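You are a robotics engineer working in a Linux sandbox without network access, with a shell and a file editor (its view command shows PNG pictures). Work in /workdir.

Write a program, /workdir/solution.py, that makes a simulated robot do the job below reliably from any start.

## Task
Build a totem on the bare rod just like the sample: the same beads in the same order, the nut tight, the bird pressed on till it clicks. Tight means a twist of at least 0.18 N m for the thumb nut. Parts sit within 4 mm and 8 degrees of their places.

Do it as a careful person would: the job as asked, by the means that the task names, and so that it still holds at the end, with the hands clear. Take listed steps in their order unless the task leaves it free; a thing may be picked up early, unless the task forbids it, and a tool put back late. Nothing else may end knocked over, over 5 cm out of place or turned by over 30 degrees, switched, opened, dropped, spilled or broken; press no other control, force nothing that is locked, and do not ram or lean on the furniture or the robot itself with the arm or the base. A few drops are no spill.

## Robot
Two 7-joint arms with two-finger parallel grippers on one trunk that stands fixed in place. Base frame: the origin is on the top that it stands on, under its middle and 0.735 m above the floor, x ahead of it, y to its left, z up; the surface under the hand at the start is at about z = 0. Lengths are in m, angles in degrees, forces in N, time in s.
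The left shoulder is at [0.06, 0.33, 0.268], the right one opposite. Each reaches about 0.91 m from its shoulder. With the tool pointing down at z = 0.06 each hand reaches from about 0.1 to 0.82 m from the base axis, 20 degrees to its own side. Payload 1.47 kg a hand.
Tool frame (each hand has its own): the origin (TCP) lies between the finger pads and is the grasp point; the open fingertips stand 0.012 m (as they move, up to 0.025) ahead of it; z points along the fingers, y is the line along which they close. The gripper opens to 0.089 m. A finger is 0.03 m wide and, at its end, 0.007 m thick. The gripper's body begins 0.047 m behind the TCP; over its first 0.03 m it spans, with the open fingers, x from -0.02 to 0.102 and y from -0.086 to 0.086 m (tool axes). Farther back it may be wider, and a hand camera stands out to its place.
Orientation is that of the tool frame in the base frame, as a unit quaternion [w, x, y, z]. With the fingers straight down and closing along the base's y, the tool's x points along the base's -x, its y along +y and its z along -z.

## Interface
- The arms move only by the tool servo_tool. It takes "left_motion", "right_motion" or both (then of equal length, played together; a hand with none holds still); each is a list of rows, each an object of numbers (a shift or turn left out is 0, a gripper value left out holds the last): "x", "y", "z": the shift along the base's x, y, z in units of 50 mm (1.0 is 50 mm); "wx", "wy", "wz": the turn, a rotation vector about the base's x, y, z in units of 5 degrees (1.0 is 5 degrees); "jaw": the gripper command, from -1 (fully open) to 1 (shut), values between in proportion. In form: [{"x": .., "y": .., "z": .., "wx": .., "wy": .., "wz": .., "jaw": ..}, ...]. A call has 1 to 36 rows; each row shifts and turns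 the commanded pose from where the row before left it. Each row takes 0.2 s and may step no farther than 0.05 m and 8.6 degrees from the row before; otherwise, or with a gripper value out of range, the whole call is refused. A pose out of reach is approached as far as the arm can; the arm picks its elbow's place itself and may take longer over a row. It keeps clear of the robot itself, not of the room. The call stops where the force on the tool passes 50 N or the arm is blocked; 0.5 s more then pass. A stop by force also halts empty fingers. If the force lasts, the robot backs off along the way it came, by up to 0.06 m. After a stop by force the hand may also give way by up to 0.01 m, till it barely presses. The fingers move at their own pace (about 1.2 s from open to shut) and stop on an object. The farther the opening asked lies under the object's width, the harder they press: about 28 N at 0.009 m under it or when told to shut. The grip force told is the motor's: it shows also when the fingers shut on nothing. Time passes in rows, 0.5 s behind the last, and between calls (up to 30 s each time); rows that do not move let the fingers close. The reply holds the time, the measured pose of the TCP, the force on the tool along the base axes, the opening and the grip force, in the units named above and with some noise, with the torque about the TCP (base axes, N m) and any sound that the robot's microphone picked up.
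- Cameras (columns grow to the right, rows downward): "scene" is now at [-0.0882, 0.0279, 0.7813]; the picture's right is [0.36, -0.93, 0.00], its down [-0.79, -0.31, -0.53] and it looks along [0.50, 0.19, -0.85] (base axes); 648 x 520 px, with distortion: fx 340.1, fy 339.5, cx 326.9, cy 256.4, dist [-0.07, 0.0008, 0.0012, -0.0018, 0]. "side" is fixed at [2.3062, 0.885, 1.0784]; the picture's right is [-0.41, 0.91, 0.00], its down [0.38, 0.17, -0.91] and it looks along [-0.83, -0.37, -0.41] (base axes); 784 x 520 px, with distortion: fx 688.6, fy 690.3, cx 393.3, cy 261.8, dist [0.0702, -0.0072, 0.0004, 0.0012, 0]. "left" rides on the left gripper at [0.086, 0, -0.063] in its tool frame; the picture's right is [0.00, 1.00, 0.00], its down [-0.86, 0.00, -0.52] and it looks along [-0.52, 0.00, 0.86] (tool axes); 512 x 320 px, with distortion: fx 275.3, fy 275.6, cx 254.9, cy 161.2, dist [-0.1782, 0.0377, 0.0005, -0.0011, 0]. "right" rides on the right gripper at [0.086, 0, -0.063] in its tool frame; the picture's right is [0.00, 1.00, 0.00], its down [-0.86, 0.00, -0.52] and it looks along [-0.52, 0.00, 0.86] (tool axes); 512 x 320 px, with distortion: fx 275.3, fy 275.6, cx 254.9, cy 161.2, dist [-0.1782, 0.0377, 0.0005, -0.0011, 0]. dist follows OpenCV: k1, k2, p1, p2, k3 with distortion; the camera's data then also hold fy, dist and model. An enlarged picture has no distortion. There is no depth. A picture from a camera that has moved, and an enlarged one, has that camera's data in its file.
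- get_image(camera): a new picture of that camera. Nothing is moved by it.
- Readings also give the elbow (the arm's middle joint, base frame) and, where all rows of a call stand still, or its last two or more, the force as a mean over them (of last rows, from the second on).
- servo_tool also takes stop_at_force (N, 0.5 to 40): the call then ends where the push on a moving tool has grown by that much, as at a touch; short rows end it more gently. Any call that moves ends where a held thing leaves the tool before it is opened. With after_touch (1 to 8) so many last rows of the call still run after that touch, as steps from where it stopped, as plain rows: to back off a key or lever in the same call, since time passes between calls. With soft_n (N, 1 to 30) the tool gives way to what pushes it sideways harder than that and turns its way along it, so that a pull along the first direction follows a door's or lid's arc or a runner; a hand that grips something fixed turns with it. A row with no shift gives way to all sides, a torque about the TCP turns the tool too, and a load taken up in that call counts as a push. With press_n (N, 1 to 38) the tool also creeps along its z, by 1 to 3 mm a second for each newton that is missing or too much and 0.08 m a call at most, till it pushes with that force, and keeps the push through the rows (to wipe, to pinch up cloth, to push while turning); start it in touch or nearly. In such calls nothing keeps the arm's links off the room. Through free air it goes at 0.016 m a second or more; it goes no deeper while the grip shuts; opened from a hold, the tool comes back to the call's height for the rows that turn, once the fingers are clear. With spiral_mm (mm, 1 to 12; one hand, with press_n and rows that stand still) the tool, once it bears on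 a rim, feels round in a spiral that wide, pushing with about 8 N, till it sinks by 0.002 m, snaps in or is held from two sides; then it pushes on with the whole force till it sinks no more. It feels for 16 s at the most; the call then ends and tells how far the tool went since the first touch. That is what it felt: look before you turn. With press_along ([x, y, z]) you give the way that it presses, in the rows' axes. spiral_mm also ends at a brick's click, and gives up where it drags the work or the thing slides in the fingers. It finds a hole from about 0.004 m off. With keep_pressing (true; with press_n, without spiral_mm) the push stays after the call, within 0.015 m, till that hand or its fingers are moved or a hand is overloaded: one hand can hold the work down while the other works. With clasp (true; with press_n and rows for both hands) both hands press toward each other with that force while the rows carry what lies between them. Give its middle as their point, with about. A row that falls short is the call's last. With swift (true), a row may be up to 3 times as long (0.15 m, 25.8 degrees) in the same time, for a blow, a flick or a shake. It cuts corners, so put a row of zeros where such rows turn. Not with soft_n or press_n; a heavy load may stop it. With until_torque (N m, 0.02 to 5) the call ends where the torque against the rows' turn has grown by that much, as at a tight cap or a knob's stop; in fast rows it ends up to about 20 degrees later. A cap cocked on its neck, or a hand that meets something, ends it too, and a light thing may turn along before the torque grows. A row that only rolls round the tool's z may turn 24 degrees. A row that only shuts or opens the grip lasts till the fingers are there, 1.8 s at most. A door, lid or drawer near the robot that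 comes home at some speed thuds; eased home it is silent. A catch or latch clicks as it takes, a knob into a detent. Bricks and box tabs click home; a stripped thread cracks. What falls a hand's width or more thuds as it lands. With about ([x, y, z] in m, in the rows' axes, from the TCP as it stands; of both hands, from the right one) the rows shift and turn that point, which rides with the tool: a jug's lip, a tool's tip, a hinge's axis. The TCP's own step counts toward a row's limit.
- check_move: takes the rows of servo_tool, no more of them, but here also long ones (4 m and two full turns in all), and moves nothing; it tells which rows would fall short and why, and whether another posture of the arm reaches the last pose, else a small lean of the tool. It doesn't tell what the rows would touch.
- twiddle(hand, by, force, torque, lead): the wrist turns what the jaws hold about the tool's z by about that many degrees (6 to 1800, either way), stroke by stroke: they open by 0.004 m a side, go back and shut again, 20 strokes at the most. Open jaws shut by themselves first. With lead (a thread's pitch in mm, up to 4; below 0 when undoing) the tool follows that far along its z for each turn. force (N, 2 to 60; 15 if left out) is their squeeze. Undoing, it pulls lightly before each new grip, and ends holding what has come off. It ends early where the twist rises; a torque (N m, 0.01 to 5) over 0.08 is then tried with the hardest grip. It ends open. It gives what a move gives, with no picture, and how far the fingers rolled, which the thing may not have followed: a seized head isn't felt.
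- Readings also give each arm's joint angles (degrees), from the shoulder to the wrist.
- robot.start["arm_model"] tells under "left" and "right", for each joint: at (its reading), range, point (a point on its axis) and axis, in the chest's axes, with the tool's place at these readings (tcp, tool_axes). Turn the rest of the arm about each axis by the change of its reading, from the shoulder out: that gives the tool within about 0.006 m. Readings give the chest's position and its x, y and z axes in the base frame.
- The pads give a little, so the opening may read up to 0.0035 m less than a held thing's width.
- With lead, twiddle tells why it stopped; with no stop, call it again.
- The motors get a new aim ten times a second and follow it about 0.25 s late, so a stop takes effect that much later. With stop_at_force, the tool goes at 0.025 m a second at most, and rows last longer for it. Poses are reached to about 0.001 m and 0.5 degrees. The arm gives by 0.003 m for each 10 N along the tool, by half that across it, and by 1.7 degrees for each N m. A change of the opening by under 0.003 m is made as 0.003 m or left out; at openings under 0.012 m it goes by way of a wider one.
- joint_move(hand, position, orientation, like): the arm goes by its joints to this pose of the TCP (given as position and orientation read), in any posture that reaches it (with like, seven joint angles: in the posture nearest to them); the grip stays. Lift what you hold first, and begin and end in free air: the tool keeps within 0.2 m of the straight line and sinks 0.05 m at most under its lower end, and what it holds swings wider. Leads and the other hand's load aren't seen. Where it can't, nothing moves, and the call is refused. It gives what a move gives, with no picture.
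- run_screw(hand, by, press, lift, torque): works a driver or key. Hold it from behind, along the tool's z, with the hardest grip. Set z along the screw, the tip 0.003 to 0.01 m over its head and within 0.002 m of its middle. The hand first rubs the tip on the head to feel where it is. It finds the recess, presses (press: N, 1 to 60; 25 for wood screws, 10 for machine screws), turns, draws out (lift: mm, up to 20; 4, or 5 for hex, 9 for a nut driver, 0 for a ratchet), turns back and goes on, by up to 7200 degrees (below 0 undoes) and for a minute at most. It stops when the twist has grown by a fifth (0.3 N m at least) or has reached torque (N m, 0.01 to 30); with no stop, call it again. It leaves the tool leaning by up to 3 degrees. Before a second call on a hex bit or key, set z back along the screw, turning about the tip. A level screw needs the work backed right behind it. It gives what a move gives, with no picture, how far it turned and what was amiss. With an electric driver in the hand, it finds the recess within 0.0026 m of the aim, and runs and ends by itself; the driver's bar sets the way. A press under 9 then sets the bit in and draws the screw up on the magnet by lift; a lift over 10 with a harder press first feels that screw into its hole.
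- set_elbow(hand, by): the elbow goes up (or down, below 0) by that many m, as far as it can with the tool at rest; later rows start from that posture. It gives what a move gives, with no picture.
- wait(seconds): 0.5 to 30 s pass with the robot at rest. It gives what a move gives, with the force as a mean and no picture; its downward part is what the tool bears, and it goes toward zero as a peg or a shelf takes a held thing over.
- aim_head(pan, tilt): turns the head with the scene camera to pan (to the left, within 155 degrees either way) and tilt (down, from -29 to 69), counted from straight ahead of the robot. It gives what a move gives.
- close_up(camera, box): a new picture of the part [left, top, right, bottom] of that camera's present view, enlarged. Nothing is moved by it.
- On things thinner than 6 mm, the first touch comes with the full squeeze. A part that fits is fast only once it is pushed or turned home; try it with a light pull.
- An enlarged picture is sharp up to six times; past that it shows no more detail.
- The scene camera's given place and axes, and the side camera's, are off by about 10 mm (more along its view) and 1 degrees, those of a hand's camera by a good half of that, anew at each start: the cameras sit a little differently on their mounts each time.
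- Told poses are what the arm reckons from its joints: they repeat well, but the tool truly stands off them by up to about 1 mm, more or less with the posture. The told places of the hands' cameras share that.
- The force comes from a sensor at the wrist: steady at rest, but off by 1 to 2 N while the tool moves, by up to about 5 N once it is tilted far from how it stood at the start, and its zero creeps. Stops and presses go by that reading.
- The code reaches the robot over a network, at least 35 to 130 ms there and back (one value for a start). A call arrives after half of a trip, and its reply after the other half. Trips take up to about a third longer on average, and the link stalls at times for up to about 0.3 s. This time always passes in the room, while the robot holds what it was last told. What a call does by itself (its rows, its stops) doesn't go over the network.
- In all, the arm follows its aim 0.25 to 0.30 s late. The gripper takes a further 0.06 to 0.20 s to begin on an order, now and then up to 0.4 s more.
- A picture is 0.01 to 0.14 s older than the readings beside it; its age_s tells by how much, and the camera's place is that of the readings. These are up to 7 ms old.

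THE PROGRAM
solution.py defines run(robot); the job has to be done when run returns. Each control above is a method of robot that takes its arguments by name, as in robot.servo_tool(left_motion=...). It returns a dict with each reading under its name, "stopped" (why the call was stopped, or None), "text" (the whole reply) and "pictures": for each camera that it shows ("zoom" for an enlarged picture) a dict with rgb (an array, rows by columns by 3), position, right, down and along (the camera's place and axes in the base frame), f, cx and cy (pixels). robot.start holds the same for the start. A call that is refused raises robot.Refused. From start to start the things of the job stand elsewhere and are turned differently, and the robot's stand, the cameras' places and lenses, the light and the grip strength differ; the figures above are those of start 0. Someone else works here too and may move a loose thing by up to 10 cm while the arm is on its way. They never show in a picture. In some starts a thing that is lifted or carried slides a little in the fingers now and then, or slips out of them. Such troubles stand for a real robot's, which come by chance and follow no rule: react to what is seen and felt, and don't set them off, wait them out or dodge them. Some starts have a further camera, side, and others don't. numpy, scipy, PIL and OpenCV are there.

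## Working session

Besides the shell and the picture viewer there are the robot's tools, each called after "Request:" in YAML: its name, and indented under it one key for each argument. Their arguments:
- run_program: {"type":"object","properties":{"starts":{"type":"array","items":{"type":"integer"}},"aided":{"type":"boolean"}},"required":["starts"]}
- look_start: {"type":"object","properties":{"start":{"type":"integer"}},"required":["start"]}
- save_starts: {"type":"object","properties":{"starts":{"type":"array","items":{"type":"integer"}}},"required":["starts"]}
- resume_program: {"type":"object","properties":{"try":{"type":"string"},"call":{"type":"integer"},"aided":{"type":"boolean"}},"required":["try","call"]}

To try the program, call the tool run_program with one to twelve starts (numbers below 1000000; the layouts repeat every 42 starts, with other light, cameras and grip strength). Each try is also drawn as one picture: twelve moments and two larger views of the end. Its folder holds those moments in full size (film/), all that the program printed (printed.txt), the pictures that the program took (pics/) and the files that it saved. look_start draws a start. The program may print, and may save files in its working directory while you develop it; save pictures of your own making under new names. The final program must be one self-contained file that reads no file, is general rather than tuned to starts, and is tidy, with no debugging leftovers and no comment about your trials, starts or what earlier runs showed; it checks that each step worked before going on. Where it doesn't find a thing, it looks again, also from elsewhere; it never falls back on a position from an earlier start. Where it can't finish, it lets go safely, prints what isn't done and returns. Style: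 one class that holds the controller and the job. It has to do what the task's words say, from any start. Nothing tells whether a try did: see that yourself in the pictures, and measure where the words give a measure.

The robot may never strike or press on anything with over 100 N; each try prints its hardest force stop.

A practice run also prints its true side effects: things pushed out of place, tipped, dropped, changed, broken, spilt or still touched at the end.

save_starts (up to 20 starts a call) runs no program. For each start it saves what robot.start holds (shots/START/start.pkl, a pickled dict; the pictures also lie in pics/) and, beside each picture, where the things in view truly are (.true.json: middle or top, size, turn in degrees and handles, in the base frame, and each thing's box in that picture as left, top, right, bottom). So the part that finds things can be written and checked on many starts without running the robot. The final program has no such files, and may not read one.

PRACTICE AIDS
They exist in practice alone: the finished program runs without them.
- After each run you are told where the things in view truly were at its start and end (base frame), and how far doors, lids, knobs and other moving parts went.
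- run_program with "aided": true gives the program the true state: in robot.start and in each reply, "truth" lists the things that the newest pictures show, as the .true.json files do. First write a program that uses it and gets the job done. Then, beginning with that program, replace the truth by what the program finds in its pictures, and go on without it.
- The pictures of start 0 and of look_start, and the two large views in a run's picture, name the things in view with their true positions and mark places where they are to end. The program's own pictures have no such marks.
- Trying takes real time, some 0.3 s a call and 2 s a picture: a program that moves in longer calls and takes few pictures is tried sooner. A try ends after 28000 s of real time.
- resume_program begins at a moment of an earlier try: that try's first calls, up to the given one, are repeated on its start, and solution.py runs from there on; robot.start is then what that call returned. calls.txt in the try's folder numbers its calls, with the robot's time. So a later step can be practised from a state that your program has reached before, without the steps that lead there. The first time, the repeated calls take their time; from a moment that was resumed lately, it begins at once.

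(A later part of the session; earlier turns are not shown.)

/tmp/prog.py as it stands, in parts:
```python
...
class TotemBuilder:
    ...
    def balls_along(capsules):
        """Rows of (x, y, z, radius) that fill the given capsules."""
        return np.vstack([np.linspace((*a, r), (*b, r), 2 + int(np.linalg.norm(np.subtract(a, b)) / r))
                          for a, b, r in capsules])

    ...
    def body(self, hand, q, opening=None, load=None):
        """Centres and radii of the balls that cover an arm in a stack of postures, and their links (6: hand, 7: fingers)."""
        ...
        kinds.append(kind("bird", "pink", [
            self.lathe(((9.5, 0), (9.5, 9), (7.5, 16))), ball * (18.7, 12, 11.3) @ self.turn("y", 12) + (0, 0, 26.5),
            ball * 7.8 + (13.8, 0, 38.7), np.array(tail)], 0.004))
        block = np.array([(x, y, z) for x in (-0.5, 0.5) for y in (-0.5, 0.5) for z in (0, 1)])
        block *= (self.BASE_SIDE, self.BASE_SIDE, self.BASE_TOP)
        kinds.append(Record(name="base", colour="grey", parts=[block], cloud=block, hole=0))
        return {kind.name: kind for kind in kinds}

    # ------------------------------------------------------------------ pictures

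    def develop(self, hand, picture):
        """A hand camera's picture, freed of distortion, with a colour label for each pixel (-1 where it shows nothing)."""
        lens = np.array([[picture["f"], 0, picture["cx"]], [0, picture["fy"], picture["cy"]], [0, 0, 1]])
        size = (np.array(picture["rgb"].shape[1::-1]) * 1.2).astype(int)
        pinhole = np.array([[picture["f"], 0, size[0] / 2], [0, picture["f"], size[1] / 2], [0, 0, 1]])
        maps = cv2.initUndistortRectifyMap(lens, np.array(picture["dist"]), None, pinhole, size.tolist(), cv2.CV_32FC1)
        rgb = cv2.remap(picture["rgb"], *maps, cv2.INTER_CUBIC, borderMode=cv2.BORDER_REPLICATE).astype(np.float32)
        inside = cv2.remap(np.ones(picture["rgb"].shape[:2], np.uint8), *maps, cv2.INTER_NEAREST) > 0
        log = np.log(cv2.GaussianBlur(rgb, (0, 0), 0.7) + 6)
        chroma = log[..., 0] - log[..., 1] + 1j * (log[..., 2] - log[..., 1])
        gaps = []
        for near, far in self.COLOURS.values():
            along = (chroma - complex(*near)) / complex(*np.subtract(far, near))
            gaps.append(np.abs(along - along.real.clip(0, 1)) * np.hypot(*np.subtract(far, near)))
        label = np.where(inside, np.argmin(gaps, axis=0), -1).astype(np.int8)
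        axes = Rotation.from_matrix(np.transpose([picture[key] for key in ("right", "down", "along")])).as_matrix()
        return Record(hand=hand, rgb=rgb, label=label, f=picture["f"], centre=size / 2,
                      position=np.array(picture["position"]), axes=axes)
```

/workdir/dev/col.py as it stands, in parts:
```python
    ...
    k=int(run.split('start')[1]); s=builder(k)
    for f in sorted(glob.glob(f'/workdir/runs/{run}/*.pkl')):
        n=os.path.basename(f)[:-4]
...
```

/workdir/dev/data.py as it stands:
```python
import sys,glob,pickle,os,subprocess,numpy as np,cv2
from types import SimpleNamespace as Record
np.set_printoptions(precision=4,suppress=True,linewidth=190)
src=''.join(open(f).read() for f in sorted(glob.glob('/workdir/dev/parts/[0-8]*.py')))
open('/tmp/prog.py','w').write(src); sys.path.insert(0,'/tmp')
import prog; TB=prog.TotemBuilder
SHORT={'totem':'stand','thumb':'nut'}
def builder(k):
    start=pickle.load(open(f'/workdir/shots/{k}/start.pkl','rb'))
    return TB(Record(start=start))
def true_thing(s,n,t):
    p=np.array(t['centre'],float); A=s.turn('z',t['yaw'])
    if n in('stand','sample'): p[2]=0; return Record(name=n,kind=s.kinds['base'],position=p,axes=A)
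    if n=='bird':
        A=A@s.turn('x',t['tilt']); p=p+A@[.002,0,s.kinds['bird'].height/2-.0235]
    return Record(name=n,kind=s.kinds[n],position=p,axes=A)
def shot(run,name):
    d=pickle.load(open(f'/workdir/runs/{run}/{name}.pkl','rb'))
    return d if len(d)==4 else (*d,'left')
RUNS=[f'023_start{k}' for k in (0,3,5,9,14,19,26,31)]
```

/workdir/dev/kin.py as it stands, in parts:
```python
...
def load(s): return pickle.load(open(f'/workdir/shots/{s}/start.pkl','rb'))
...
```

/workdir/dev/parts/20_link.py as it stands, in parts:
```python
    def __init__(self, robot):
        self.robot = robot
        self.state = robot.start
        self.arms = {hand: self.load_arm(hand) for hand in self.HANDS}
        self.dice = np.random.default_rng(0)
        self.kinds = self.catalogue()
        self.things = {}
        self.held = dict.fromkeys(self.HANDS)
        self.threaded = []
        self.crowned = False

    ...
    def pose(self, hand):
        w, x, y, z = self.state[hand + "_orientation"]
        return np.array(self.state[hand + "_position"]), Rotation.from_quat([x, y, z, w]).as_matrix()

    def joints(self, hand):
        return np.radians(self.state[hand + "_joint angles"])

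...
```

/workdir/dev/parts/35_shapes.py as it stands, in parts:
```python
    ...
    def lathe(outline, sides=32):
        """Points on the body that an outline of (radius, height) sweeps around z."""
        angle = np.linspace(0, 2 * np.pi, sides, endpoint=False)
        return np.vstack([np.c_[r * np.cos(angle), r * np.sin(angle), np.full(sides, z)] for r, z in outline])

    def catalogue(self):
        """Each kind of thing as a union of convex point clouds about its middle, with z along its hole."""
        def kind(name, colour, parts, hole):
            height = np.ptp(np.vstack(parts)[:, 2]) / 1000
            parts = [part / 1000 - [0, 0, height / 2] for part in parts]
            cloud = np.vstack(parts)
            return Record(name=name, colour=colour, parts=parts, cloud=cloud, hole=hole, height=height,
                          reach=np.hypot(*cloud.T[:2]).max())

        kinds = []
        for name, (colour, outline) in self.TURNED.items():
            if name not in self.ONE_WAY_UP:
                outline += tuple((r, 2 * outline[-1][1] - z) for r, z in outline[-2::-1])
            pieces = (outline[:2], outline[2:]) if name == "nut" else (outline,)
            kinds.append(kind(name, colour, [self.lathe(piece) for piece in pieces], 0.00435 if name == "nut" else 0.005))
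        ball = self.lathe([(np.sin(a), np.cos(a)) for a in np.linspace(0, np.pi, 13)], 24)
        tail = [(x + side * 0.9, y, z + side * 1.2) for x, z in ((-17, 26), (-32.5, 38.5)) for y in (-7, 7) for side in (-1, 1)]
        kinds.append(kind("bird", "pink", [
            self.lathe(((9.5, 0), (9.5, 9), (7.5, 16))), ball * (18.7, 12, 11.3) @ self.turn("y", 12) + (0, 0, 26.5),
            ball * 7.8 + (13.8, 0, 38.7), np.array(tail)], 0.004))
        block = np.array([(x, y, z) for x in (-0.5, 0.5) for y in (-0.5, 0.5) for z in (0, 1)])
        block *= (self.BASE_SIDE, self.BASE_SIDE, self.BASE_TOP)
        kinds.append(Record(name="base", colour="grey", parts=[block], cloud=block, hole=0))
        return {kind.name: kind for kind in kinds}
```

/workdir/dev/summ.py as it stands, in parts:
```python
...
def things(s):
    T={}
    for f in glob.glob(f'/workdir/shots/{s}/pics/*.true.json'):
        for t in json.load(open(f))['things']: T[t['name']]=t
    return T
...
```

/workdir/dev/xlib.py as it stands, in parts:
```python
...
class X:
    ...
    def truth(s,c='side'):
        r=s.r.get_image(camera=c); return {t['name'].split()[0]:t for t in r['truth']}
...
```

View /tmp/m.png

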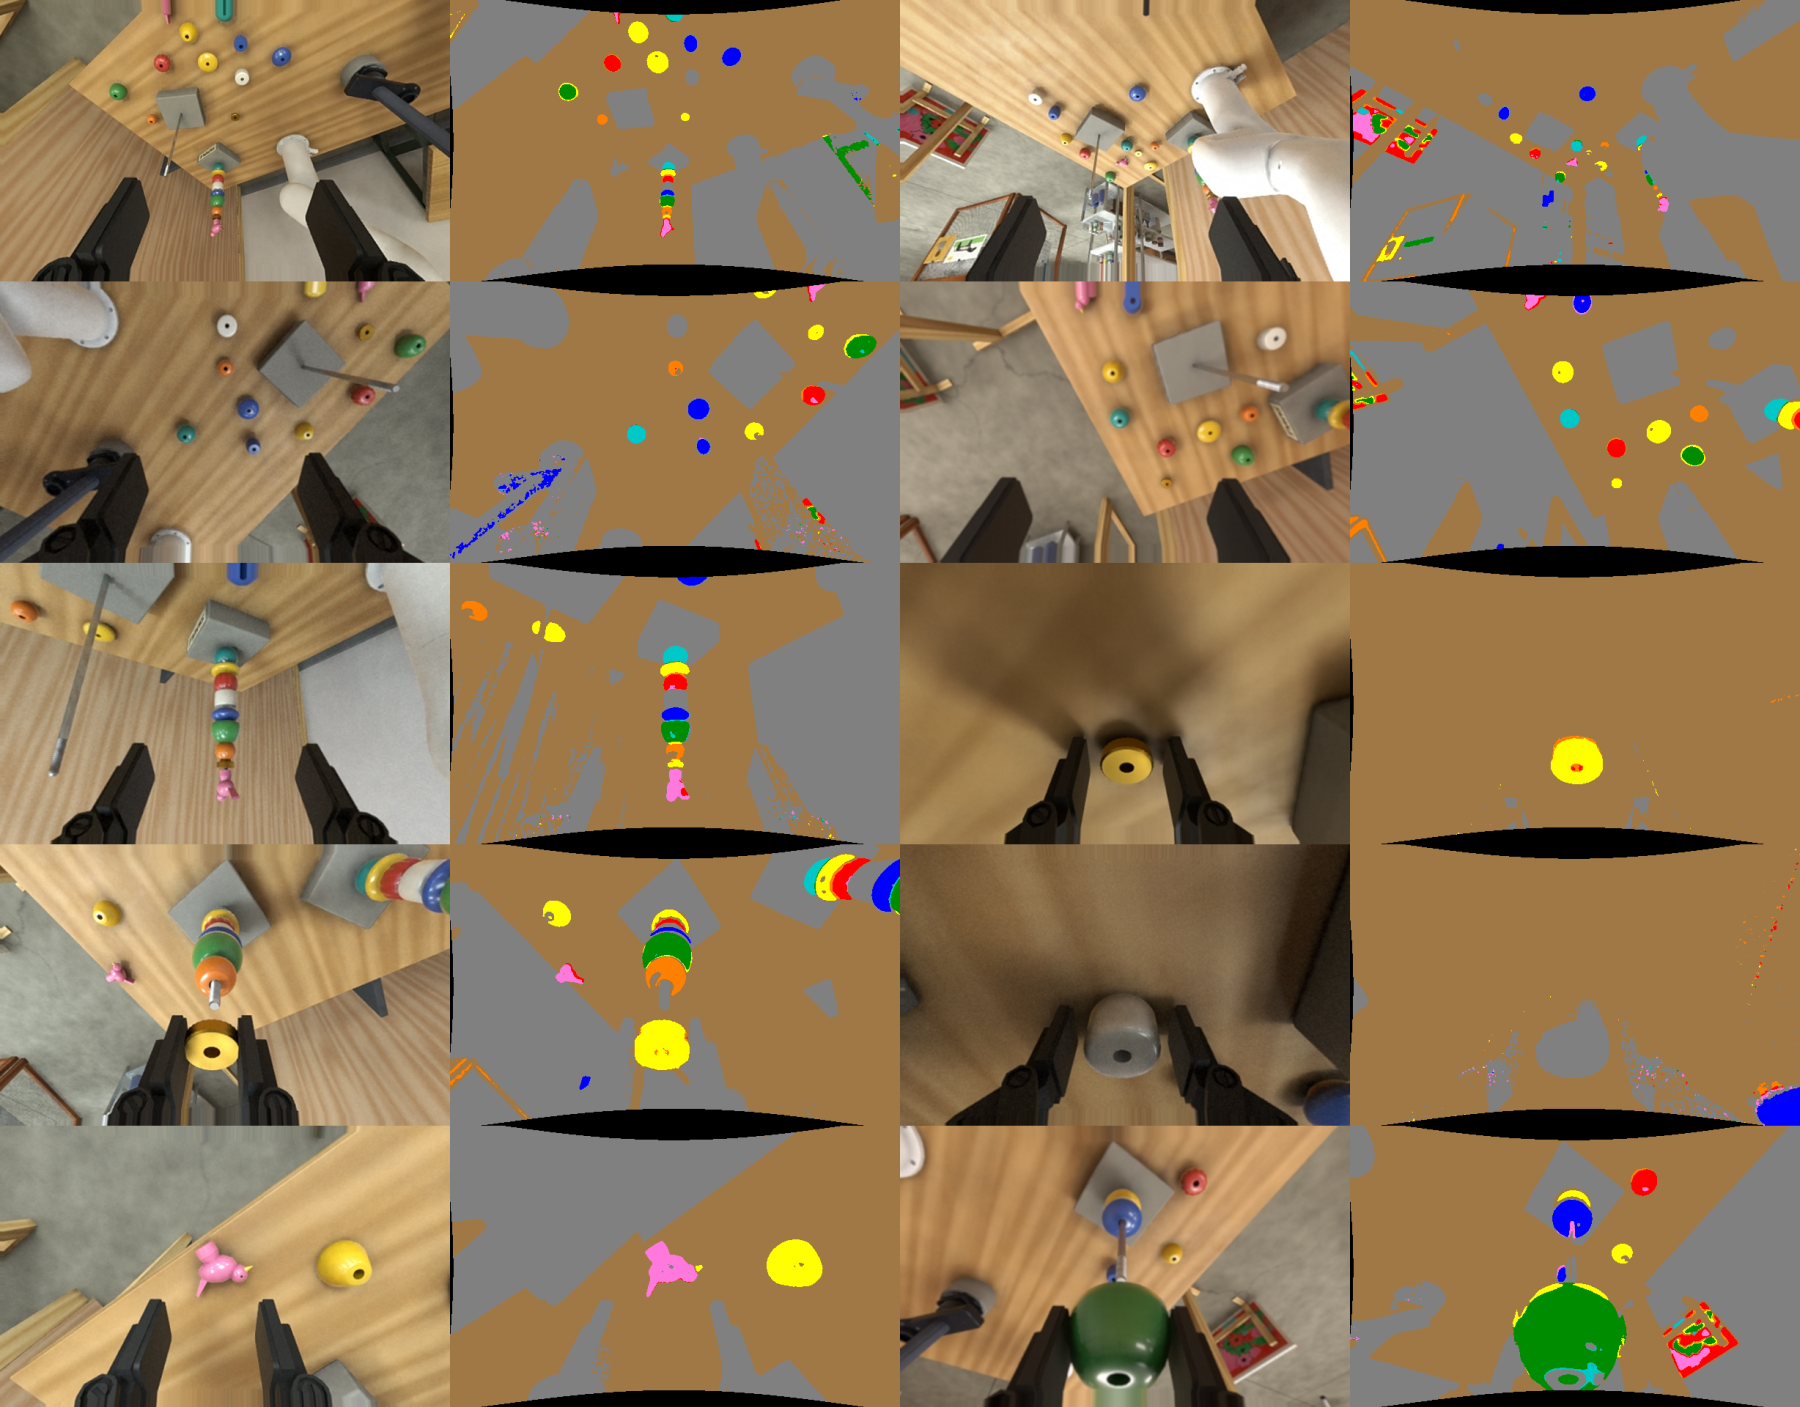

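```bash
cd /workdir/dev && python3 - <<'E'
s=open('parts/35_shapes.py').read()
s=s.replace('''        kinds.append(Record(name="base", colour="grey", parts=[block], cloud=block, hole=0))
''','''        rod = self.lathe([(self.ROD_RADIUS, self.BASE_TOP), (self.ROD_RADIUS, self.ROD_TOP)], 16)
        kinds += [Record(name=name, colour="grey", parts=parts, hole=0)
                  for name, parts in (("sample", [block]), ("stand", [block, rod]))]
''')
open('parts/35_shapes.py','w').write(s)
s=open('data.py').read()
s=s.replace("kind=s.kinds['base']","kind=s.kinds[n]")
s+='''
def view(s,run,name):
    pic,st,tr,h=shot(run,name); s.state=st; v=s.develop(h,pic); v.name=name; v.truth=tr; return v
def draw(s,v,things,span=2,k=3,box=None):
    im=cv2.resize(v.rgb.astype(np.uint8),None,fx=k,fy=k,interpolation=cv2.INTER_CUBIC)
    for t in things:
        e=s.edges(v,t,span)
        if e is None: continue
        uv=s.project(v,e.points)
        for a,n,o,w in zip(uv,e.normals,e.offset,e.weight):
            cv2.circle(im,tuple(((a+.5)*k*4).astype(int).tolist()),4,(255,255,255),-1,cv2.LINE_AA,2)
            cv2.circle(im,tuple(((a+n*o+.5)*k*4).astype(int).tolist()),4,(255,0,0) if w>.5 else (0,0,255),-1,cv2.LINE_AA,2)
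    if box is not None: im=im[box[1]*k:box[3]*k,box[0]*k:box[2]*k]
    return im
'''
open('data.py','w').write(s)
s=open('parts/20_link.py').read()
s=s.replace("        self.things = {}","        self.mounts = {hand: np.zeros(6) for hand in self.HANDS}\n        self.things = {}")
open('parts/20_link.py','w').write(s)
E
cat > parts/40_sight.py <<'E'

    # ------------------------------------------------------------------ pictures

    def colour_gap(self, rgb, colour):
        """How far the hue and saturation of each pixel are from the named colour."""
        log = np.log(rgb + 6)
        near, far = (complex(*end) for end in self.COLOURS[colour])
        along = (log[..., 0] - log[..., 1] + 1j * (log[..., 2] - log[..., 1]) - near) / (far - near)
        return np.abs(along - along.real.clip(0, 1)) * abs(far - near)

    def develop(self, hand, picture):
        """A hand camera's picture, freed of distortion, with a colour label for each pixel (-1 where it shows nothing)."""
        lens = np.array([[picture["f"], 0, picture["cx"]], [0, picture["fy"], picture["cy"]], [0, 0, 1]])
        size = (np.array(picture["rgb"].shape[1::-1]) * 1.2).astype(int)
        pinhole = np.array([[picture["f"], 0, size[0] / 2], [0, picture["f"], size[1] / 2], [0, 0, 1]])
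        maps = cv2.initUndistortRectifyMap(lens, np.array(picture["dist"]), None, pinhole, size.tolist(), cv2.CV_32FC1)
        rgb = cv2.remap(picture["rgb"], *maps, cv2.INTER_CUBIC, borderMode=cv2.BORDER_REPLICATE).astype(np.float32)
        rgb = cv2.GaussianBlur(rgb, (0, 0), 0.6)
        inside = cv2.erode(cv2.remap(np.ones(picture["rgb"].shape[:2], np.uint8), *maps, cv2.INTER_NEAREST), None) > 0
        label = np.where(inside, np.argmin([self.colour_gap(rgb, colour) for colour in self.COLOURS], axis=0), -1)
        axes = Rotation.from_matrix(np.transpose([picture[key] for key in ("right", "down", "along")])).as_matrix()
        robot = [self.balls_along(self.MAST)]
        for arm in self.HANDS:
            centres, radii, link = self.body(arm, self.joints(arm)[None])
            robot.append(np.c_[centres[0], radii][(link != 6) | (arm != hand)])
        return Record(hand=hand, rgb=rgb, label=label.astype(np.int8), f=picture["f"], centre=size / 2,
                      position=np.array(picture["position"]), axes=axes, robot=np.vstack(robot))

    def look(self, hand):
        return self.develop(hand, self.robot.get_image(camera=hand)["pictures"][hand])

    def camera(self, view):
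        """The camera's place and axes, corrected for how it sits on its mount."""
        mount = self.mounts[view.hand]
        return view.position + view.axes @ mount[:3], view.axes @ cv2.Rodrigues(mount[3:])[0]

    def project(self, view, points):
        origin, axes = self.camera(view)
        local = (points - origin) @ axes
        return view.centre + view.f * local[..., :2] / np.maximum(local[..., 2:], 0.01)

    def ground(self, view, pixel, height):
        """The point at this height that a pixel shows."""
        origin, axes = self.camera(view)
        ray = axes @ np.r_[(pixel - view.centre) / view.f, 1]
        return origin + ray * (origin[2] - height) / max(-ray[2], 0.01)

    def labels(self, view, points):
        """The colour label that the picture has at each point, -1 where it is outside."""
        u, v = np.moveaxis(np.round(self.project(view, points)).astype(int), -1, 0)
        rows, columns = view.label.shape
        return np.where((u >= 0) & (u < columns) & (v >= 0) & (v < rows), view.label[v % rows, u % columns], -1)

    def visible(self, view, points):
        """Which points are in the picture and hidden neither by the robot nor by the beads on a rod."""
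        balls = [view.robot]
        for name, top in (("sample", self.TOTEM_TOP), ("stand", self.stack_top())):
            if name in self.things and top > self.BASE_TOP:
                foot = self.things[name].position
                balls.append(self.balls_along([(foot + [0, 0, self.BASE_TOP + 0.02], foot + [0, 0, top - 0.02], 0.028)]))
        balls = np.vstack(balls)
        origin = self.camera(view)[0]
        rays, centres = points - origin, balls[:, :3] - origin
        length = np.linalg.norm(rays, axis=1, keepdims=True)
        along = rays / length @ centres.T
        nearest = along.clip(0, length)
        blocked = (centres ** 2).sum(axis=1) - nearest * (2 * along - nearest) < balls[:, 3] ** 2
        return (self.labels(view, points) >= 0) & ~blocked.any(axis=1)

    # ------------------------------------------------------------------ fitting shapes to pictures

    def outline(self, view, thing):
        """Visible points on a thing's silhouette and on the rim of its hole, their normals in the picture, and which are the rim's."""
        kind, origin = thing.kind, self.camera(view)[0]
        clouds = [thing.position + part @ thing.axes.T for part in kind.parts]
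        solids = len(clouds)
        toward = (origin - thing.position) @ thing.axes
        end = np.sign(toward[2])
        if kind.hole and abs(toward[2]) - kind.height / 2 > 0.25 * np.linalg.norm(toward) and (kind.name != "bird" or end < 0):
            clouds.append(thing.position + self.lathe([(kind.hole, end * kind.height / 2)]) @ thing.axes.T)
        rings = []
        for cloud in clouds:
            pixels = self.project(view, cloud)
            order = cv2.convexHull(pixels.astype(np.float32), returnPoints=False).ravel()
            order = np.r_[order, order[0]]
            sides = np.diff(pixels[order], axis=0)
            lengths = np.linalg.norm(sides, axis=1) + 1e-9
            rings.append((cloud[order], pixels[order[:-1]], sides[:, ::-1] * [1, -1] / lengths[:, None], lengths))
        found = []
        for index, (corners, _, normals, lengths) in enumerate(rings):
            run = np.r_[0, np.cumsum(lengths)]
            at = np.linspace(0, run[-1], int(np.clip(run[-1] / 2, 12, 160)), endpoint=False)
            side = np.searchsorted(run, at, "right") - 1
            share = ((at - run[side]) / lengths[side])[:, None]
            depth = np.linalg.norm(corners - origin, axis=1, keepdims=True)
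            share = share * depth[side] / (share * depth[side] + (1 - share) * depth[side + 1])
            points = corners[side] + share * (corners[side + 1] - corners[side])
            pixels, free = self.project(view, points), np.ones(len(at), bool)
            for other, (_, starts, outward, _) in enumerate(rings[:solids]):
                if index != other and index < solids:
                    free &= (pixels @ outward.T - (starts * outward).sum(axis=1)).max(axis=1) > 1.5
            found.append((points[free], normals[side][free], np.full(free.sum(), index >= solids)))
        points, normals, rim = map(np.concatenate, zip(*found))
        seen = self.visible(view, points)
        return points[seen], normals[seen], rim[seen]

    def edges(self, view, thing, span):
        """Searches across the expected outline, span pixels either way, for the thing's edges in the picture."""
        points, normals, rim = self.outline(view, thing)
        if len(points) < 6:
            return None
        steps = np.arange(-span - 2.5, span + 2.6, 0.5)
        across = (self.project(view, points)[:, None] + steps[:, None] * normals[:, None]).astype(np.float32)
        rgb = cv2.remap(view.rgb, across, None, cv2.INTER_LINEAR, borderMode=cv2.BORDER_REPLICATE)
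        gap = np.where(rim[:, None], 0.3 * np.log(rgb.sum(axis=2) + 20), self.colour_gap(rgb, thing.kind.colour))
        change = np.linalg.norm(rgb[:, 6:-4] - rgb[:, 4:-6], axis=2)
        agreement = ((gap[:, 10:] + gap[:, 8:-2] - gap[:, :-10] - gap[:, 2:-8]) / 0.25).clip(0.15, 1)
        steps = steps[5:-5]
        best = np.argmax(change * agreement * np.exp(-0.5 * (steps / span) ** 2), axis=1).clip(1, len(steps) - 2)
        rows = np.arange(len(points))
        low, peak, high = (change[rows, best + k] for k in (-1, 0, 1))
        offset = steps[best] + (0.25 * (high - low) / np.maximum(2 * peak - low - high, 1e-6)).clip(-0.5, 0.5)
        contrast = peak / (rgb[rows, best + 5].mean(axis=1) + 20)
        weight = (contrast / 0.12).clip(0, 1) * np.sqrt(agreement[rows, best])
        return Record(points=points, normals=normals, rim=rim, offset=offset, weight=weight)

    def adjust(self, things, views, leeway, spans=(6, 4, 2.5, 2, 2), mounts=False):
        """Shifts and turns the things, and on request the cameras' mounts, till their outlines meet the pictures' edges.

        leeway tells how far a thing may be off: along x, y, z (m) and about x, y, z (radians).
        """
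        count = len(things)
        mount_leeway = np.repeat([0.005, 0.012], 3) if mounts else np.full(6, 1e-9)
        stiffness = np.diag(np.concatenate([leeway] * count + [mount_leeway] * 2) ** -2.0)
        moved = np.r_[np.zeros(6 * count), *(self.mounts[hand] * mounts for hand in self.HANDS)]
        for span in spans:
            rows, offsets, weights = [], [], []
            for view in views:
                origin, axes = self.camera(view)
                column = 6 * (count + self.HANDS.index(view.hand))
                for index, thing in enumerate(things):
                    edge = self.edges(view, thing, span)
                    if edge:
                        local = (edge.points - origin) @ axes
                        pull = np.c_[edge.normals, -(edge.normals * local[:, :2]).sum(axis=1) / local[:, 2]] * view.f / local[:, 2:]
                        row = np.zeros((len(local), len(moved)))
                        row[:, 6 * index:6 * index + 6] = np.c_[pull @ axes.T, np.cross(edge.points - thing.position, pull @ axes.T)]
                        row[:, column:column + 6] = -np.c_[pull, np.cross(local, pull)]
                        rows.append(row), offsets.append(edge.offset), weights.append(edge.weight)
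            if not rows:
                return
            J, offset, weight = map(np.concatenate, (rows, offsets, weights))
            step = np.zeros(len(moved))
            for scale in (span, span / 2, span / 4, span / 4):
                trusted = J.T * weight / (1 + ((offset - J @ step) / scale) ** 2) ** 2
                step = np.linalg.solve(trusted @ J + stiffness, trusted @ offset - stiffness @ moved)
            moved += step
            for thing, change in zip(things, step.reshape(-1, 6)):
                thing.position = thing.position + change[:3]
                thing.axes = cv2.Rodrigues(change[3:])[0] @ thing.axes
            if mounts:
                self.mounts = dict(zip(self.HANDS, moved[-12:].reshape(2, 6).copy()))

    def stack_top(self):
        return self.BASE_TOP + sum(self.kinds[name].height for name in self.threaded)
E
cat > cal.py <<'E'
from data import *
import time
REST=np.array([.02,.02,1e-4,1e-3,1e-3,.3])
M={}
for run in RUNS:
    k=int(run.split('start')[1]); s=builder(k)
    V=[view(s,run,n) for n in 'R1 R2 L0 L1 L2 L3'.split() if os.path.exists(f'/workdir/runs/{run}/{n}.pkl')]
    tr=V[-1].truth; T={n:true_thing(s,n,t) for n,t in tr.items()}; P0={n:t.position.copy() for n,t in T.items()}
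    s.things={n:T[n] for n in('stand','sample')}
    t0=time.time(); s.adjust(list(T.values()),V,REST,spans=(10,8,5,3,2,2),mounts=True); t0=time.time()-t0
    E=np.array([T[n].position-P0[n] for n in T])*1000
    print(k,'%.1fs'%t0,'L',s.mounts['left'][:3]*1000,np.degrees(s.mounts['left'][3:]),'R',s.mounts['right'][:3]*1000,np.degrees(s.mounts['right'][3:]),'\n    err mean',E.mean(0),'sd',E.std(0),'max',np.abs(E).max(),list(T)[np.abs(E).max(1).argmax()])
    M[k]=dict(s.mounts)
    if k==int(sys.argv[1]): cv2.imwrite('/tmp/m.png',np.vstack([draw(s,v,T.values(),k=3,box=(20,20,600,260)) for v in (V[0],V[3])])[:,:,::-1])
pickle.dump(M,open('/tmp/mounts.pkl','wb'))
E
python3 cal.py 3
```

```text
0 0.7s L [3.569  4.9767 6.691 ] [-0.8167  0.1215 -0.174 ] R [  0.3177  -5.3117 -17.3419] [-0.176  -0.1017  0.6053] 
    err mean [ 0.6765 -0.722  -0.0001] sd [1.5906 1.6144 0.0105] max 3.6880569205597347 bell
3 0.9s L [ -1.4129   0.3757 -10.9393] [ 0.4211  0.0959 -0.0352] R [-3.5698  1.9848 -7.7435] [-0.5989  0.4475 -0.7257] 
    err mean [ 0.3058  0.1741 -0.0005] sd [1.4792 1.8602 0.0143] max 4.183116096488082 sample
5 0.8s L [ 3.9265 -1.1298 -7.3487] [-0.8142 -0.0708 -0.4879] R [ 3.009  -2.1215 -0.4052] [ 0.1512 -0.2098 -0.2773] 
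    err mean [ 0.4295 -2.2939 -0.0002] sd [1.0467 1.3963 0.0145] max 5.225938882677028 nut
9 0.9s L [  2.0157   8.4178 -12.425 ] [ 0.0991 -0.1025  0.0747] R [ 3.0372  1.8309 -3.633 ] [-0.2394 -0.0329 -0.5891] 
    err mean [-1.1431 -1.1436 -0.0006] sd [1.6958 1.5897 0.0167] max 4.125376449540141 ball
14 0.9s L [ 3.1328 -0.8264 -2.5169] [-0.1533 -0.4258 -0.3882] R [ 0.6401 -1.0055 -1.4504] [ 0.3304 -0.4582 -0.0155] 
    err mean [-0.833   1.5695 -0.0001] sd [0.8554 1.0274 0.0151] max 2.7511241591391955 sample
19 0.9s L [7.1703 1.7468 2.0193] [ 0.2933 -0.0677  0.0146] R [-1.8962 -1.8511 -7.8717] [ 0.0574 -0.1808 -0.0396] 
    err mean [ 0.9011 -1.3231 -0.0001] sd [1.6431 0.9428 0.0152] max 3.344807997991084 bell
26 0.9s L [ 1.4827 -0.1703  5.4628] [ 0.0309 -0.1939 -0.1647] R [ 1.0602  4.4997 -2.2045] [-0.4796  0.2192 -0.6151] 
    err mean [ 0.6074 -1.487   0.    ] sd [1.8006 2.4286 0.0157] max 6.395253652125316 bird
31 0.9s L [ -0.7441   2.4662 -19.5511] [-0.2176 -0.0035 -0.4627] R [ 10.0179  -4.496  -11.8297] [ 0.1398  0.5134 -0.0887] 
    err mean [-0.1969  0.4296 -0.0007] sd [1.7204 1.9285 0.0124] max 3.6469468540338834 sample
```

View /tmp/m.png

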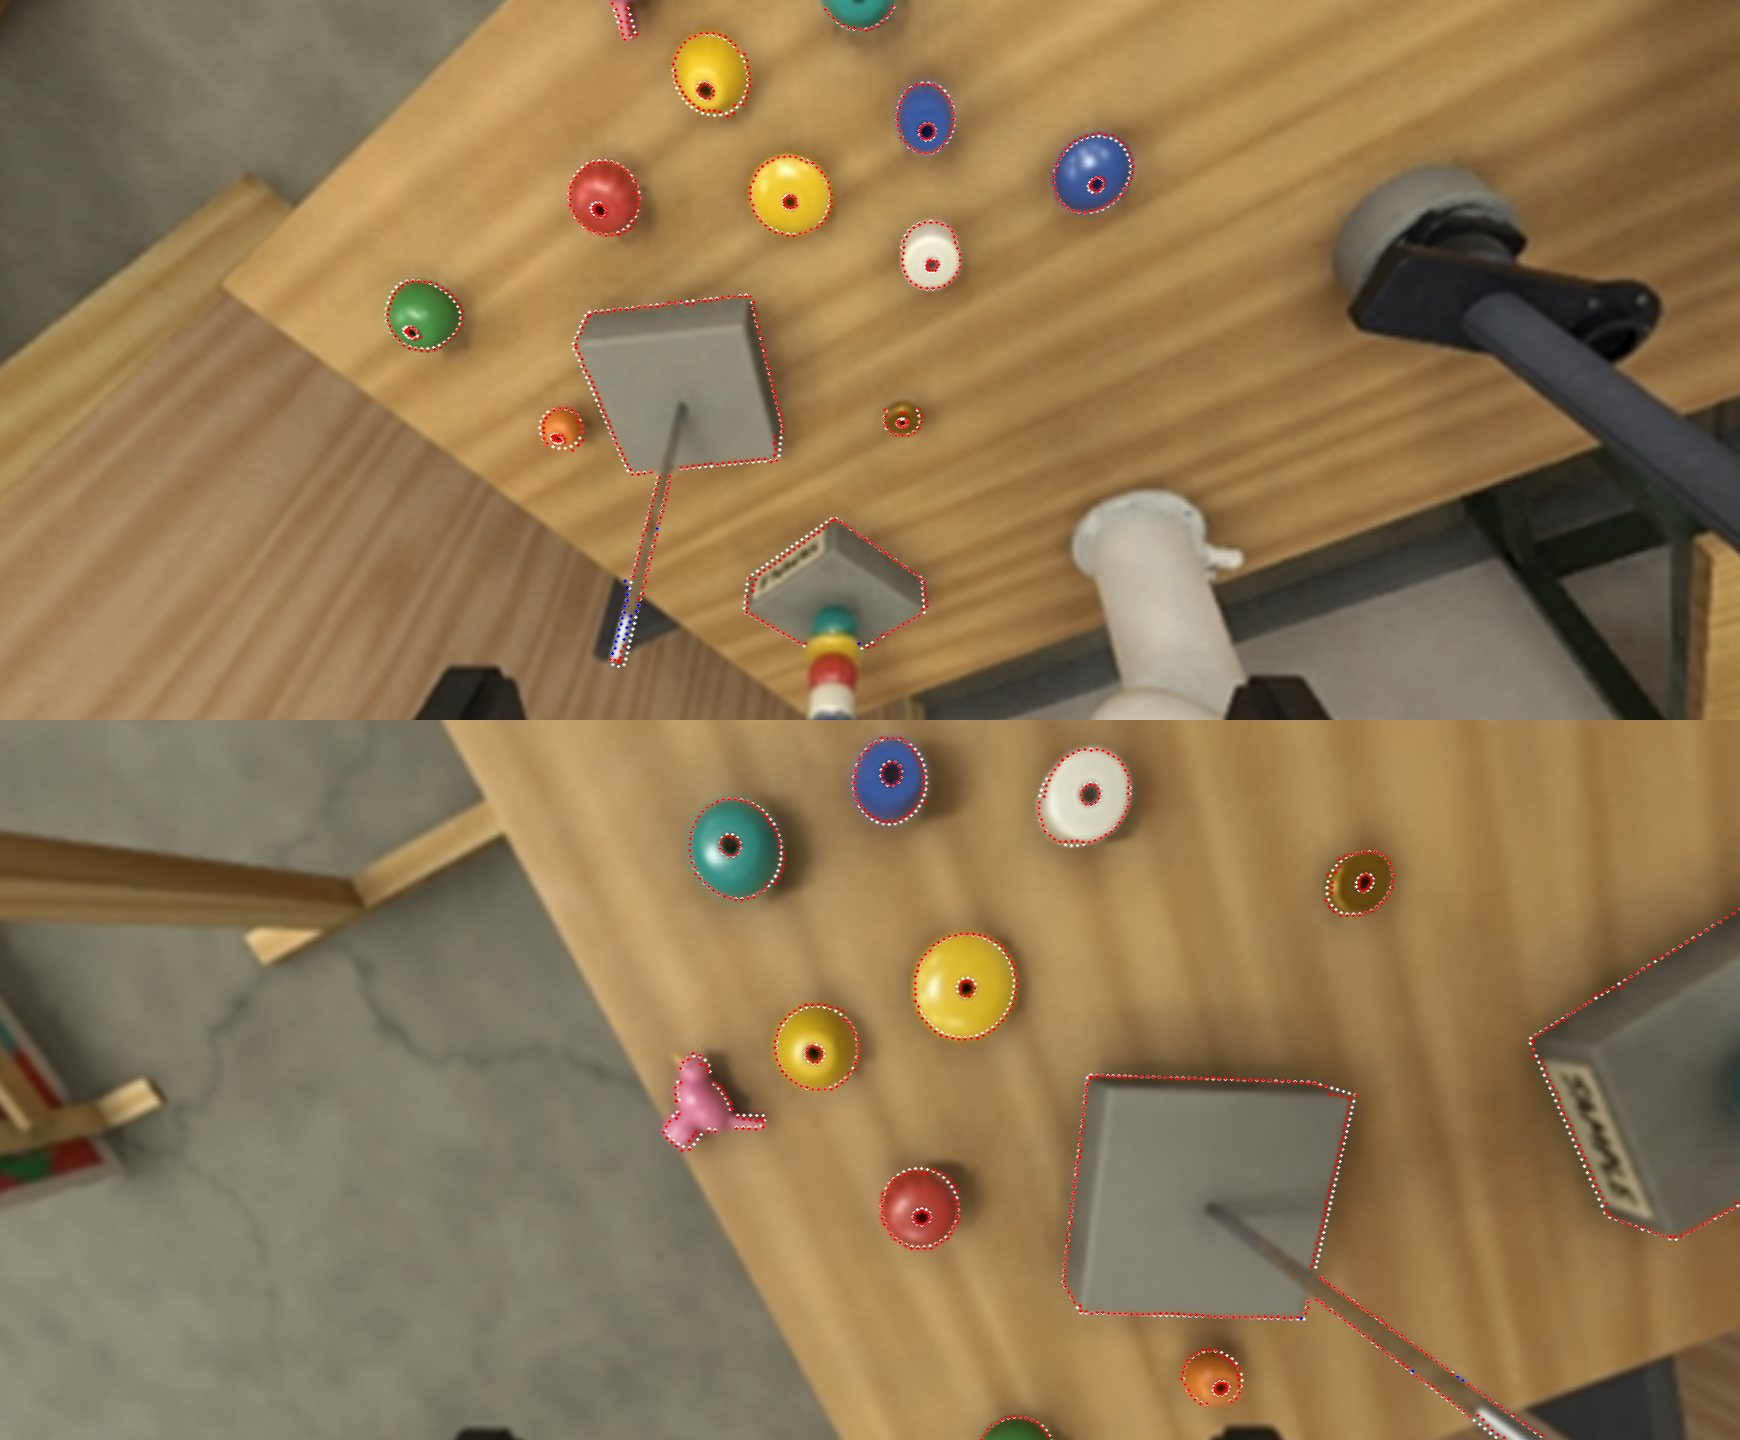

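```bash
cd /workdir/dev && cat > cal2.py <<'E'
from data import *
from scipy.optimize import least_squares
from scipy.spatial.transform import Rotation as Rot
M=pickle.load(open('/tmp/mounts.pkl','rb'))
REST=np.array([.02,.02,1e-4,1e-3,1e-3,.3])
out={}
for run in RUNS:
    k=int(run.split('start')[1]); s=builder(k); s.mounts=M[k]
    names=[os.path.basename(f)[:-4] for f in sorted(glob.glob(f'/workdir/runs/{run}/*.pkl'))]
    names=[n for n in names if n[0]=='L' or n.startswith('rod') or n.endswith(('_pre','_look','_at'))]
    D=[]
    for n in names:
        v=view(s,run,n); T={m:true_thing(s,m,t) for m,t in v.truth.items() if m!='bird' and (m in('stand','sample') or t['centre'][2]<.03 and t['tilt']<1)}
        s.things={m:T[m] for m in('stand','sample')}
        for m,t in T.items():
            if m=='stand' and not(n[0]=='L' or n.startswith('rod')): continue
            p0,A0=t.position.copy(),t.axes.copy()
            if len(s.outline(v,t)[0])<25: continue
            s.adjust([t],[v],np.array([.01,.01,.01,1e-3,1e-3,.02]),spans=(12,8,4,2,2))
            e=s.edges(v,t,2)
            if e is None or np.linalg.norm(t.position-p0)>.02 or np.mean((np.abs(e.offset)<1)&(e.weight>.5))<.6: continue
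            uv=s.project(v,e.points)+e.normals*e.offset[:,None]
            P=p0+(e.points-t.position)@t.axes@A0.T
            g=(e.weight>.5)&~e.rim
            D.append((v,m,(P[g]-v.position)@v.axes,(uv[g]-v.centre)/v.f,e.normals[g]))
    L,U,N=[np.vstack([d[i] for d in D]) for i in (2,3,4)]
    def res(x):
        l=(L-x[:3])@Rot.from_rotvec(x[3:6]).as_matrix(); u=l[:,:2]/l[:,2:]
        u=u*(1+x[6]+x[7]*(u**2).sum(1,keepdims=True))+x[8:10]
        return ((U-u)*N).sum(1)*275-x[10]
    print('start',k,len(D))
    for free in ([10],[6,10],[6,7,10],[6,7,8,9,10]):
        idx=list(range(6))+free
        def f(y):
            x=np.zeros(11); x[idx]=y; return res(x)
        r=least_squares(f,np.zeros(len(idx)),loss='soft_l1',f_scale=.5,x_scale=.01); x=np.zeros(11); x[idx]=r.x
        print('  t',(x[:3]*1000).round(1),'r',np.degrees(x[3:6]).round(2),'f %.4f k %.4f c'%(x[6],x[7]),(x[8:10]*275).round(1),'bias %.2f'%x[10],'mad %.3f'%np.median(np.abs(r.fun)))
        out[k,len(free)]=x
pickle.dump(out,open('/tmp/cal2.pkl','wb'))
E
python3 cal2.py
```

```text
start 0 90
  t [ 5.1  5.  10.9] r [-0.84  0.26 -0.49] f 0.0000 k 0.0000 c [0. 0.] bias 0.14 mad 0.998
  t [ 5.2  5.  12. ] r [-0.88  0.22 -0.49] f -0.0068 k 0.0000 c [0. 0.] bias 0.12 mad 0.993
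  t [ 5.2  5.  12. ] r [-0.88  0.22 -0.49] f -0.0060 k -0.0014 c [0. 0.] bias 0.11 mad 0.995
  t [ 5.1  5.  12.1] r [-0.86  0.09 -0.49] f -0.0063 k -0.0015 c [-0.8 -0.1] bias 0.10 mad 0.993
start 3 123
  t [-0.7 -1.4 -5.2] r [ 0.33  0.28 -0.06] f 0.0000 k 0.0000 c [0. 0.] bias 0.10 mad 0.925
  t [-0.6 -1.4 -4.7] r [ 0.33  0.26 -0.06] f -0.0027 k 0.0000 c [0. 0.] bias 0.11 mad 0.913
  t [-0.6 -1.4 -4.7] r [ 0.33  0.26 -0.06] f -0.0024 k -0.0003 c [0. 0.] bias 0.11 mad 0.912
  t [-0.6 -1.5 -5. ] r [ 0.81  0.17 -0.09] f -0.0011 k -0.0016 c [-0.6 -2.7] bias 0.12 mad 0.883
start 5 64
  t [ 4.4 -2.9 -4. ] r [-0.88 -0.07 -0.3 ] f 0.0000 k 0.0000 c [0. 0.] bias -0.13 mad 0.895
  t [ 4.4 -2.9 -4.2] r [-0.87 -0.06 -0.3 ] f 0.0011 k 0.0000 c [0. 0.] bias -0.13 mad 0.893
  t [ 4.4 -2.9 -4.2] r [-0.87 -0.06 -0.3 ] f 0.0015 k -0.0007 c [0. 0.] bias -0.13 mad 0.891
  t [ 4.  -3.2 -2.9] r [-0.41 -0.33 -0.39] f -0.0007 k -0.0005 c [-2.  -2.6] bias -0.14 mad 0.873
start 9 113
  t [ 0.4  6.8 -5.9] r [ 0.12  0.32 -0.02] f 0.0000 k 0.0000 c [0. 0.] bias -0.07 mad 0.984
  t [ 0.4  6.8 -5.8] r [ 0.12  0.32 -0.02] f -0.0002 k 0.0000 c [0. 0.] bias -0.07 mad 0.985
  t [ 0.4  6.8 -5.8] r [ 0.12  0.32 -0.01] f 0.0020 k -0.0036 c [0. 0.] bias -0.09 mad 1.004
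  t [ 0.3  6.7 -6. ] r [ 0.48  0.26 -0.04] f 0.0035 k -0.0039 c [-0.5 -1.9] bias -0.10 mad 0.989
start 14 75
  t [ 4.3 -0.4  0.4] r [-0.05 -0.36 -0.46] f 0.0000 k 0.0000 c [0. 0.] bias -0.28 mad 0.835
  t [ 4.3 -0.4  0.8] r [-0.05 -0.37 -0.46] f -0.0013 k 0.0000 c [0. 0.] bias -0.27 mad 0.836
  t [ 4.4 -0.4  1. ] r [-0.06 -0.37 -0.46] f -0.0008 k -0.0021 c [0. 0.] bias -0.28 mad 0.838
  t [ 4.2 -0.8  0.7] r [ 0.4  -0.49 -0.5 ] f 0.0004 k -0.0016 c [-0.8 -2.6] bias -0.25 mad 0.872
start 19 97
  t [7.1 1.1 6.5] r [ 0.28  0.16 -0.02] f 0.0000 k 0.0000 c [0. 0.] bias 0.16 mad 0.970
  t [7.1 1.1 6.6] r [ 0.28  0.16 -0.02] f -0.0009 k 0.0000 c [0. 0.] bias 0.16 mad 0.981
  t [7.1 1.2 6.6] r [ 0.29  0.15 -0.02] f 0.0018 k -0.0045 c [0. 0.] bias 0.13 mad 0.972
  t [7.2 1.2 6.3] r [ 0.63  0.36 -0.03] f 0.0028 k -0.0026 c [ 1.3 -1.8] bias 0.16 mad 0.966
start 26 90
  t [ 2.9 -2.1 11.7] r [ 0.01 -0.16 -0.09] f 0.0000 k 0.0000 c [0. 0.] bias 0.05 mad 0.928
  t [ 2.9 -2.  12.6] r [ 0.   -0.19 -0.09] f -0.0053 k 0.0000 c [0. 0.] bias 0.04 mad 0.906
  t [ 2.9 -1.9 12.6] r [ 0.02 -0.18 -0.09] f -0.0025 k -0.0044 c [0. 0.] bias 0.05 mad 0.904
  t [ 2.9 -1.9 12.6] r [ 0.09 -0.25 -0.1 ] f -0.0023 k -0.0043 c [-0.5 -0.4] bias 0.04 mad 0.910
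start 31 93
  t [  0.7  -0.5 -15.4] r [-0.35 -0.03 -0.14] f 0.0000 k 0.0000 c [0. 0.] bias -0.04 mad 0.823
  t [  0.8  -0.5 -14.5] r [-0.36 -0.06 -0.15] f -0.0041 k 0.0000 c [0. 0.] bias -0.03 mad 0.815
  t [  0.8  -0.4 -14.5] r [-0.35 -0.05 -0.15] f -0.0021 k -0.0034 c [0. 0.] bias -0.04 mad 0.823
  t [  0.8  -0.4 -14.5] r [-0.34 -0.02 -0.15] f -0.0021 k -0.0032 c [ 0.2 -0.1] bias -0.04 mad 0.824
```

```bash
cd /workdir/dev && cat >> cal2.py <<'E'
    if k in (3,26):
      for n in names:
        DD=[d for d in D if d[0].name==n]
        if len(DD)<3: continue
        L,U,N=[np.vstack([d[i] for d in DD]) for i in (2,3,4)]; x0=out[k,1]
        def f(y): return np.r_[res(np.r_[y,x0[6:]]),(y-x0[:6])/np.repeat([.002,.005],3)]
        r=least_squares(f,x0[:6],loss='soft_l1',f_scale=.5,x_scale=.01); v=DD[0][0]; d=r.x-x0[:6]
        print('    %-12s'%n,len(DD),'dt(world)',(v.axes@d[:3]*1000).round(1),'dr(world)',np.degrees(v.axes@d[3:]).round(2),'mad %.2f'%np.median(np.abs(r.fun)),'cam',v.position.round(2))
E
sed -i 's/for free in (\[10\],.*/for free in ([10],):/' cal2.py; python3 cal2.py | grep -v "^  t"
```

```text
  File "/workdir/dev/cal2.py", line 40
    if k in (3,26):
IndentationError: unexpected indent
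```

```bash
cd /workdir/dev && sed -i "/^pickle.dump(out/d" cal2.py; python3 cal2.py | grep -v "^  t"
```

```text
start 0 90
start 3 123
    L0           11 dt(world) [ 3.9 -1.3  2.5] dr(world) [ 0.16  0.55 -0.07] mad 0.50 cam [0.33 0.22 0.47]
    L1           11 dt(world) [0.8 1.9 1.6] dr(world) [-0.39  0.12 -0.09] mad 0.48 cam [ 0.44 -0.01  0.47]
    L2           12 dt(world) [-2.8 -1.7  3.3] dr(world) [ 0.17 -0.32  0.01] mad 0.54 cam [0.68 0.24 0.47]
    L3           9 dt(world) [ 0.1 -5.9  5.6] dr(world) [ 0.68  0.04 -0.07] mad 0.38 cam [0.42 0.43 0.47]
    ball_at      4 dt(world) [-7.4 -1.8  1.3] dr(world) [ 0.8  -2.85 -1.36] mad 0.87 cam [ 0.5  -0.1   0.09]
    ball_pre     7 dt(world) [-0.5  1.  -0.7] dr(world) [-0.06  0.09  0.21] mad 0.56 cam [ 0.5  -0.1   0.17]
    berry_pre    3 dt(world) [-1.8 -0.4  1.4] dr(world) [-0.15 -0.43 -0.12] mad 0.53 cam [0.69 0.29 0.17]
    drum_pre     3 dt(world) [ 2.5 -3.6 -2.4] dr(world) [ 0.96  1.   -0.28] mad 0.32 cam [ 0.38 -0.    0.17]
    melon_at     3 dt(world) [ 2.9  0.4 -4.7] dr(world) [0.46 2.8  0.37] mad 1.08 cam [0.62 0.01 0.09]
    melon_pre    7 dt(world) [-0.9 -0.2  0.5] dr(world) [-0.03 -0.19 -0.05] mad 0.68 cam [0.62 0.01 0.17]
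    rod0         6 dt(world) [-0.2 -2.2  2.2] dr(world) [-0.13  0.1  -0.04] mad 1.16 cam [0.51 0.13 0.39]
    rod1         10 dt(world) [-0.6 -1.   2.3] dr(world) [ 0.09 -0.15 -0.19] mad 0.64 cam [0.58 0.25 0.39]
    rod2         11 dt(world) [ 0.2 -2.9  2.3] dr(world) [0.36 0.19 0.12] mad 0.55 cam [0.46 0.29 0.39]
    saucer_at    5 dt(world) [ 0.8  0.  -0.1] dr(world) [-0.26  0.04  0.16] mad 1.15 cam [ 0.46 -0.03  0.09]
    saucer_pre   7 dt(world) [ 0.8  0.2 -0.2] dr(world) [-0.07  0.19  0.1 ] mad 0.73 cam [ 0.46 -0.03  0.17]
start 5 64
start 9 113
start 14 75
start 19 97
start 26 90
    L0           8 dt(world) [-0.4  1.8 -0.6] dr(world) [-0.06  0.01  0.15] mad 0.31 cam [0.33 0.22 0.47]
    L1           11 dt(world) [-1.   6.   5.6] dr(world) [-0.66 -0.01 -0.09] mad 0.70 cam [ 0.44 -0.01  0.47]
    L2           10 dt(world) [0.5 0.  0.9] dr(world) [ 0.08  0.06 -0.09] mad 0.53 cam [0.64 0.2  0.47]
    L3           5 dt(world) [-3.2 -5.3  5.7] dr(world) [ 0.94 -0.26  0.1 ] mad 0.27 cam [0.42 0.37 0.47]
    ball_pre     3 dt(world) [ 0.9 -1.5 -2.7] dr(world) [-0.2   0.49 -0.47] mad 0.51 cam [0.61 0.12 0.17]
    bell_pre     3 dt(world) [-0.8 -0.9 -0.2] dr(world) [ 0.19 -0.07  0.44] mad 0.53 cam [0.5  0.4  0.17]
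    drum_pre     3 dt(world) [-3.4  2.5 -1. ] dr(world) [-0.66 -1.27  0.05] mad 0.35 cam [0.32 0.35 0.17]
    rod0         9 dt(world) [-0.2  1.1  1.9] dr(world) [-0.03  0.16  0.05] mad 0.59 cam [0.41 0.05 0.39]
    rod1         7 dt(world) [ 0.8 -0.5  1.5] dr(world) [ 0.21  0.11 -0.1 ] mad 0.61 cam [0.51 0.13 0.39]
    rod2         8 dt(world) [0.2 1.3 1. ] dr(world) [0.06 0.14 0.11] mad 0.59 cam [0.41 0.22 0.39]
    saucer_pre   5 dt(world) [-0.9 -0.2 -1. ] dr(world) [ 0.23 -0.4  -0.07] mad 0.65 cam [0.5  0.32 0.17]
start 31 93
```

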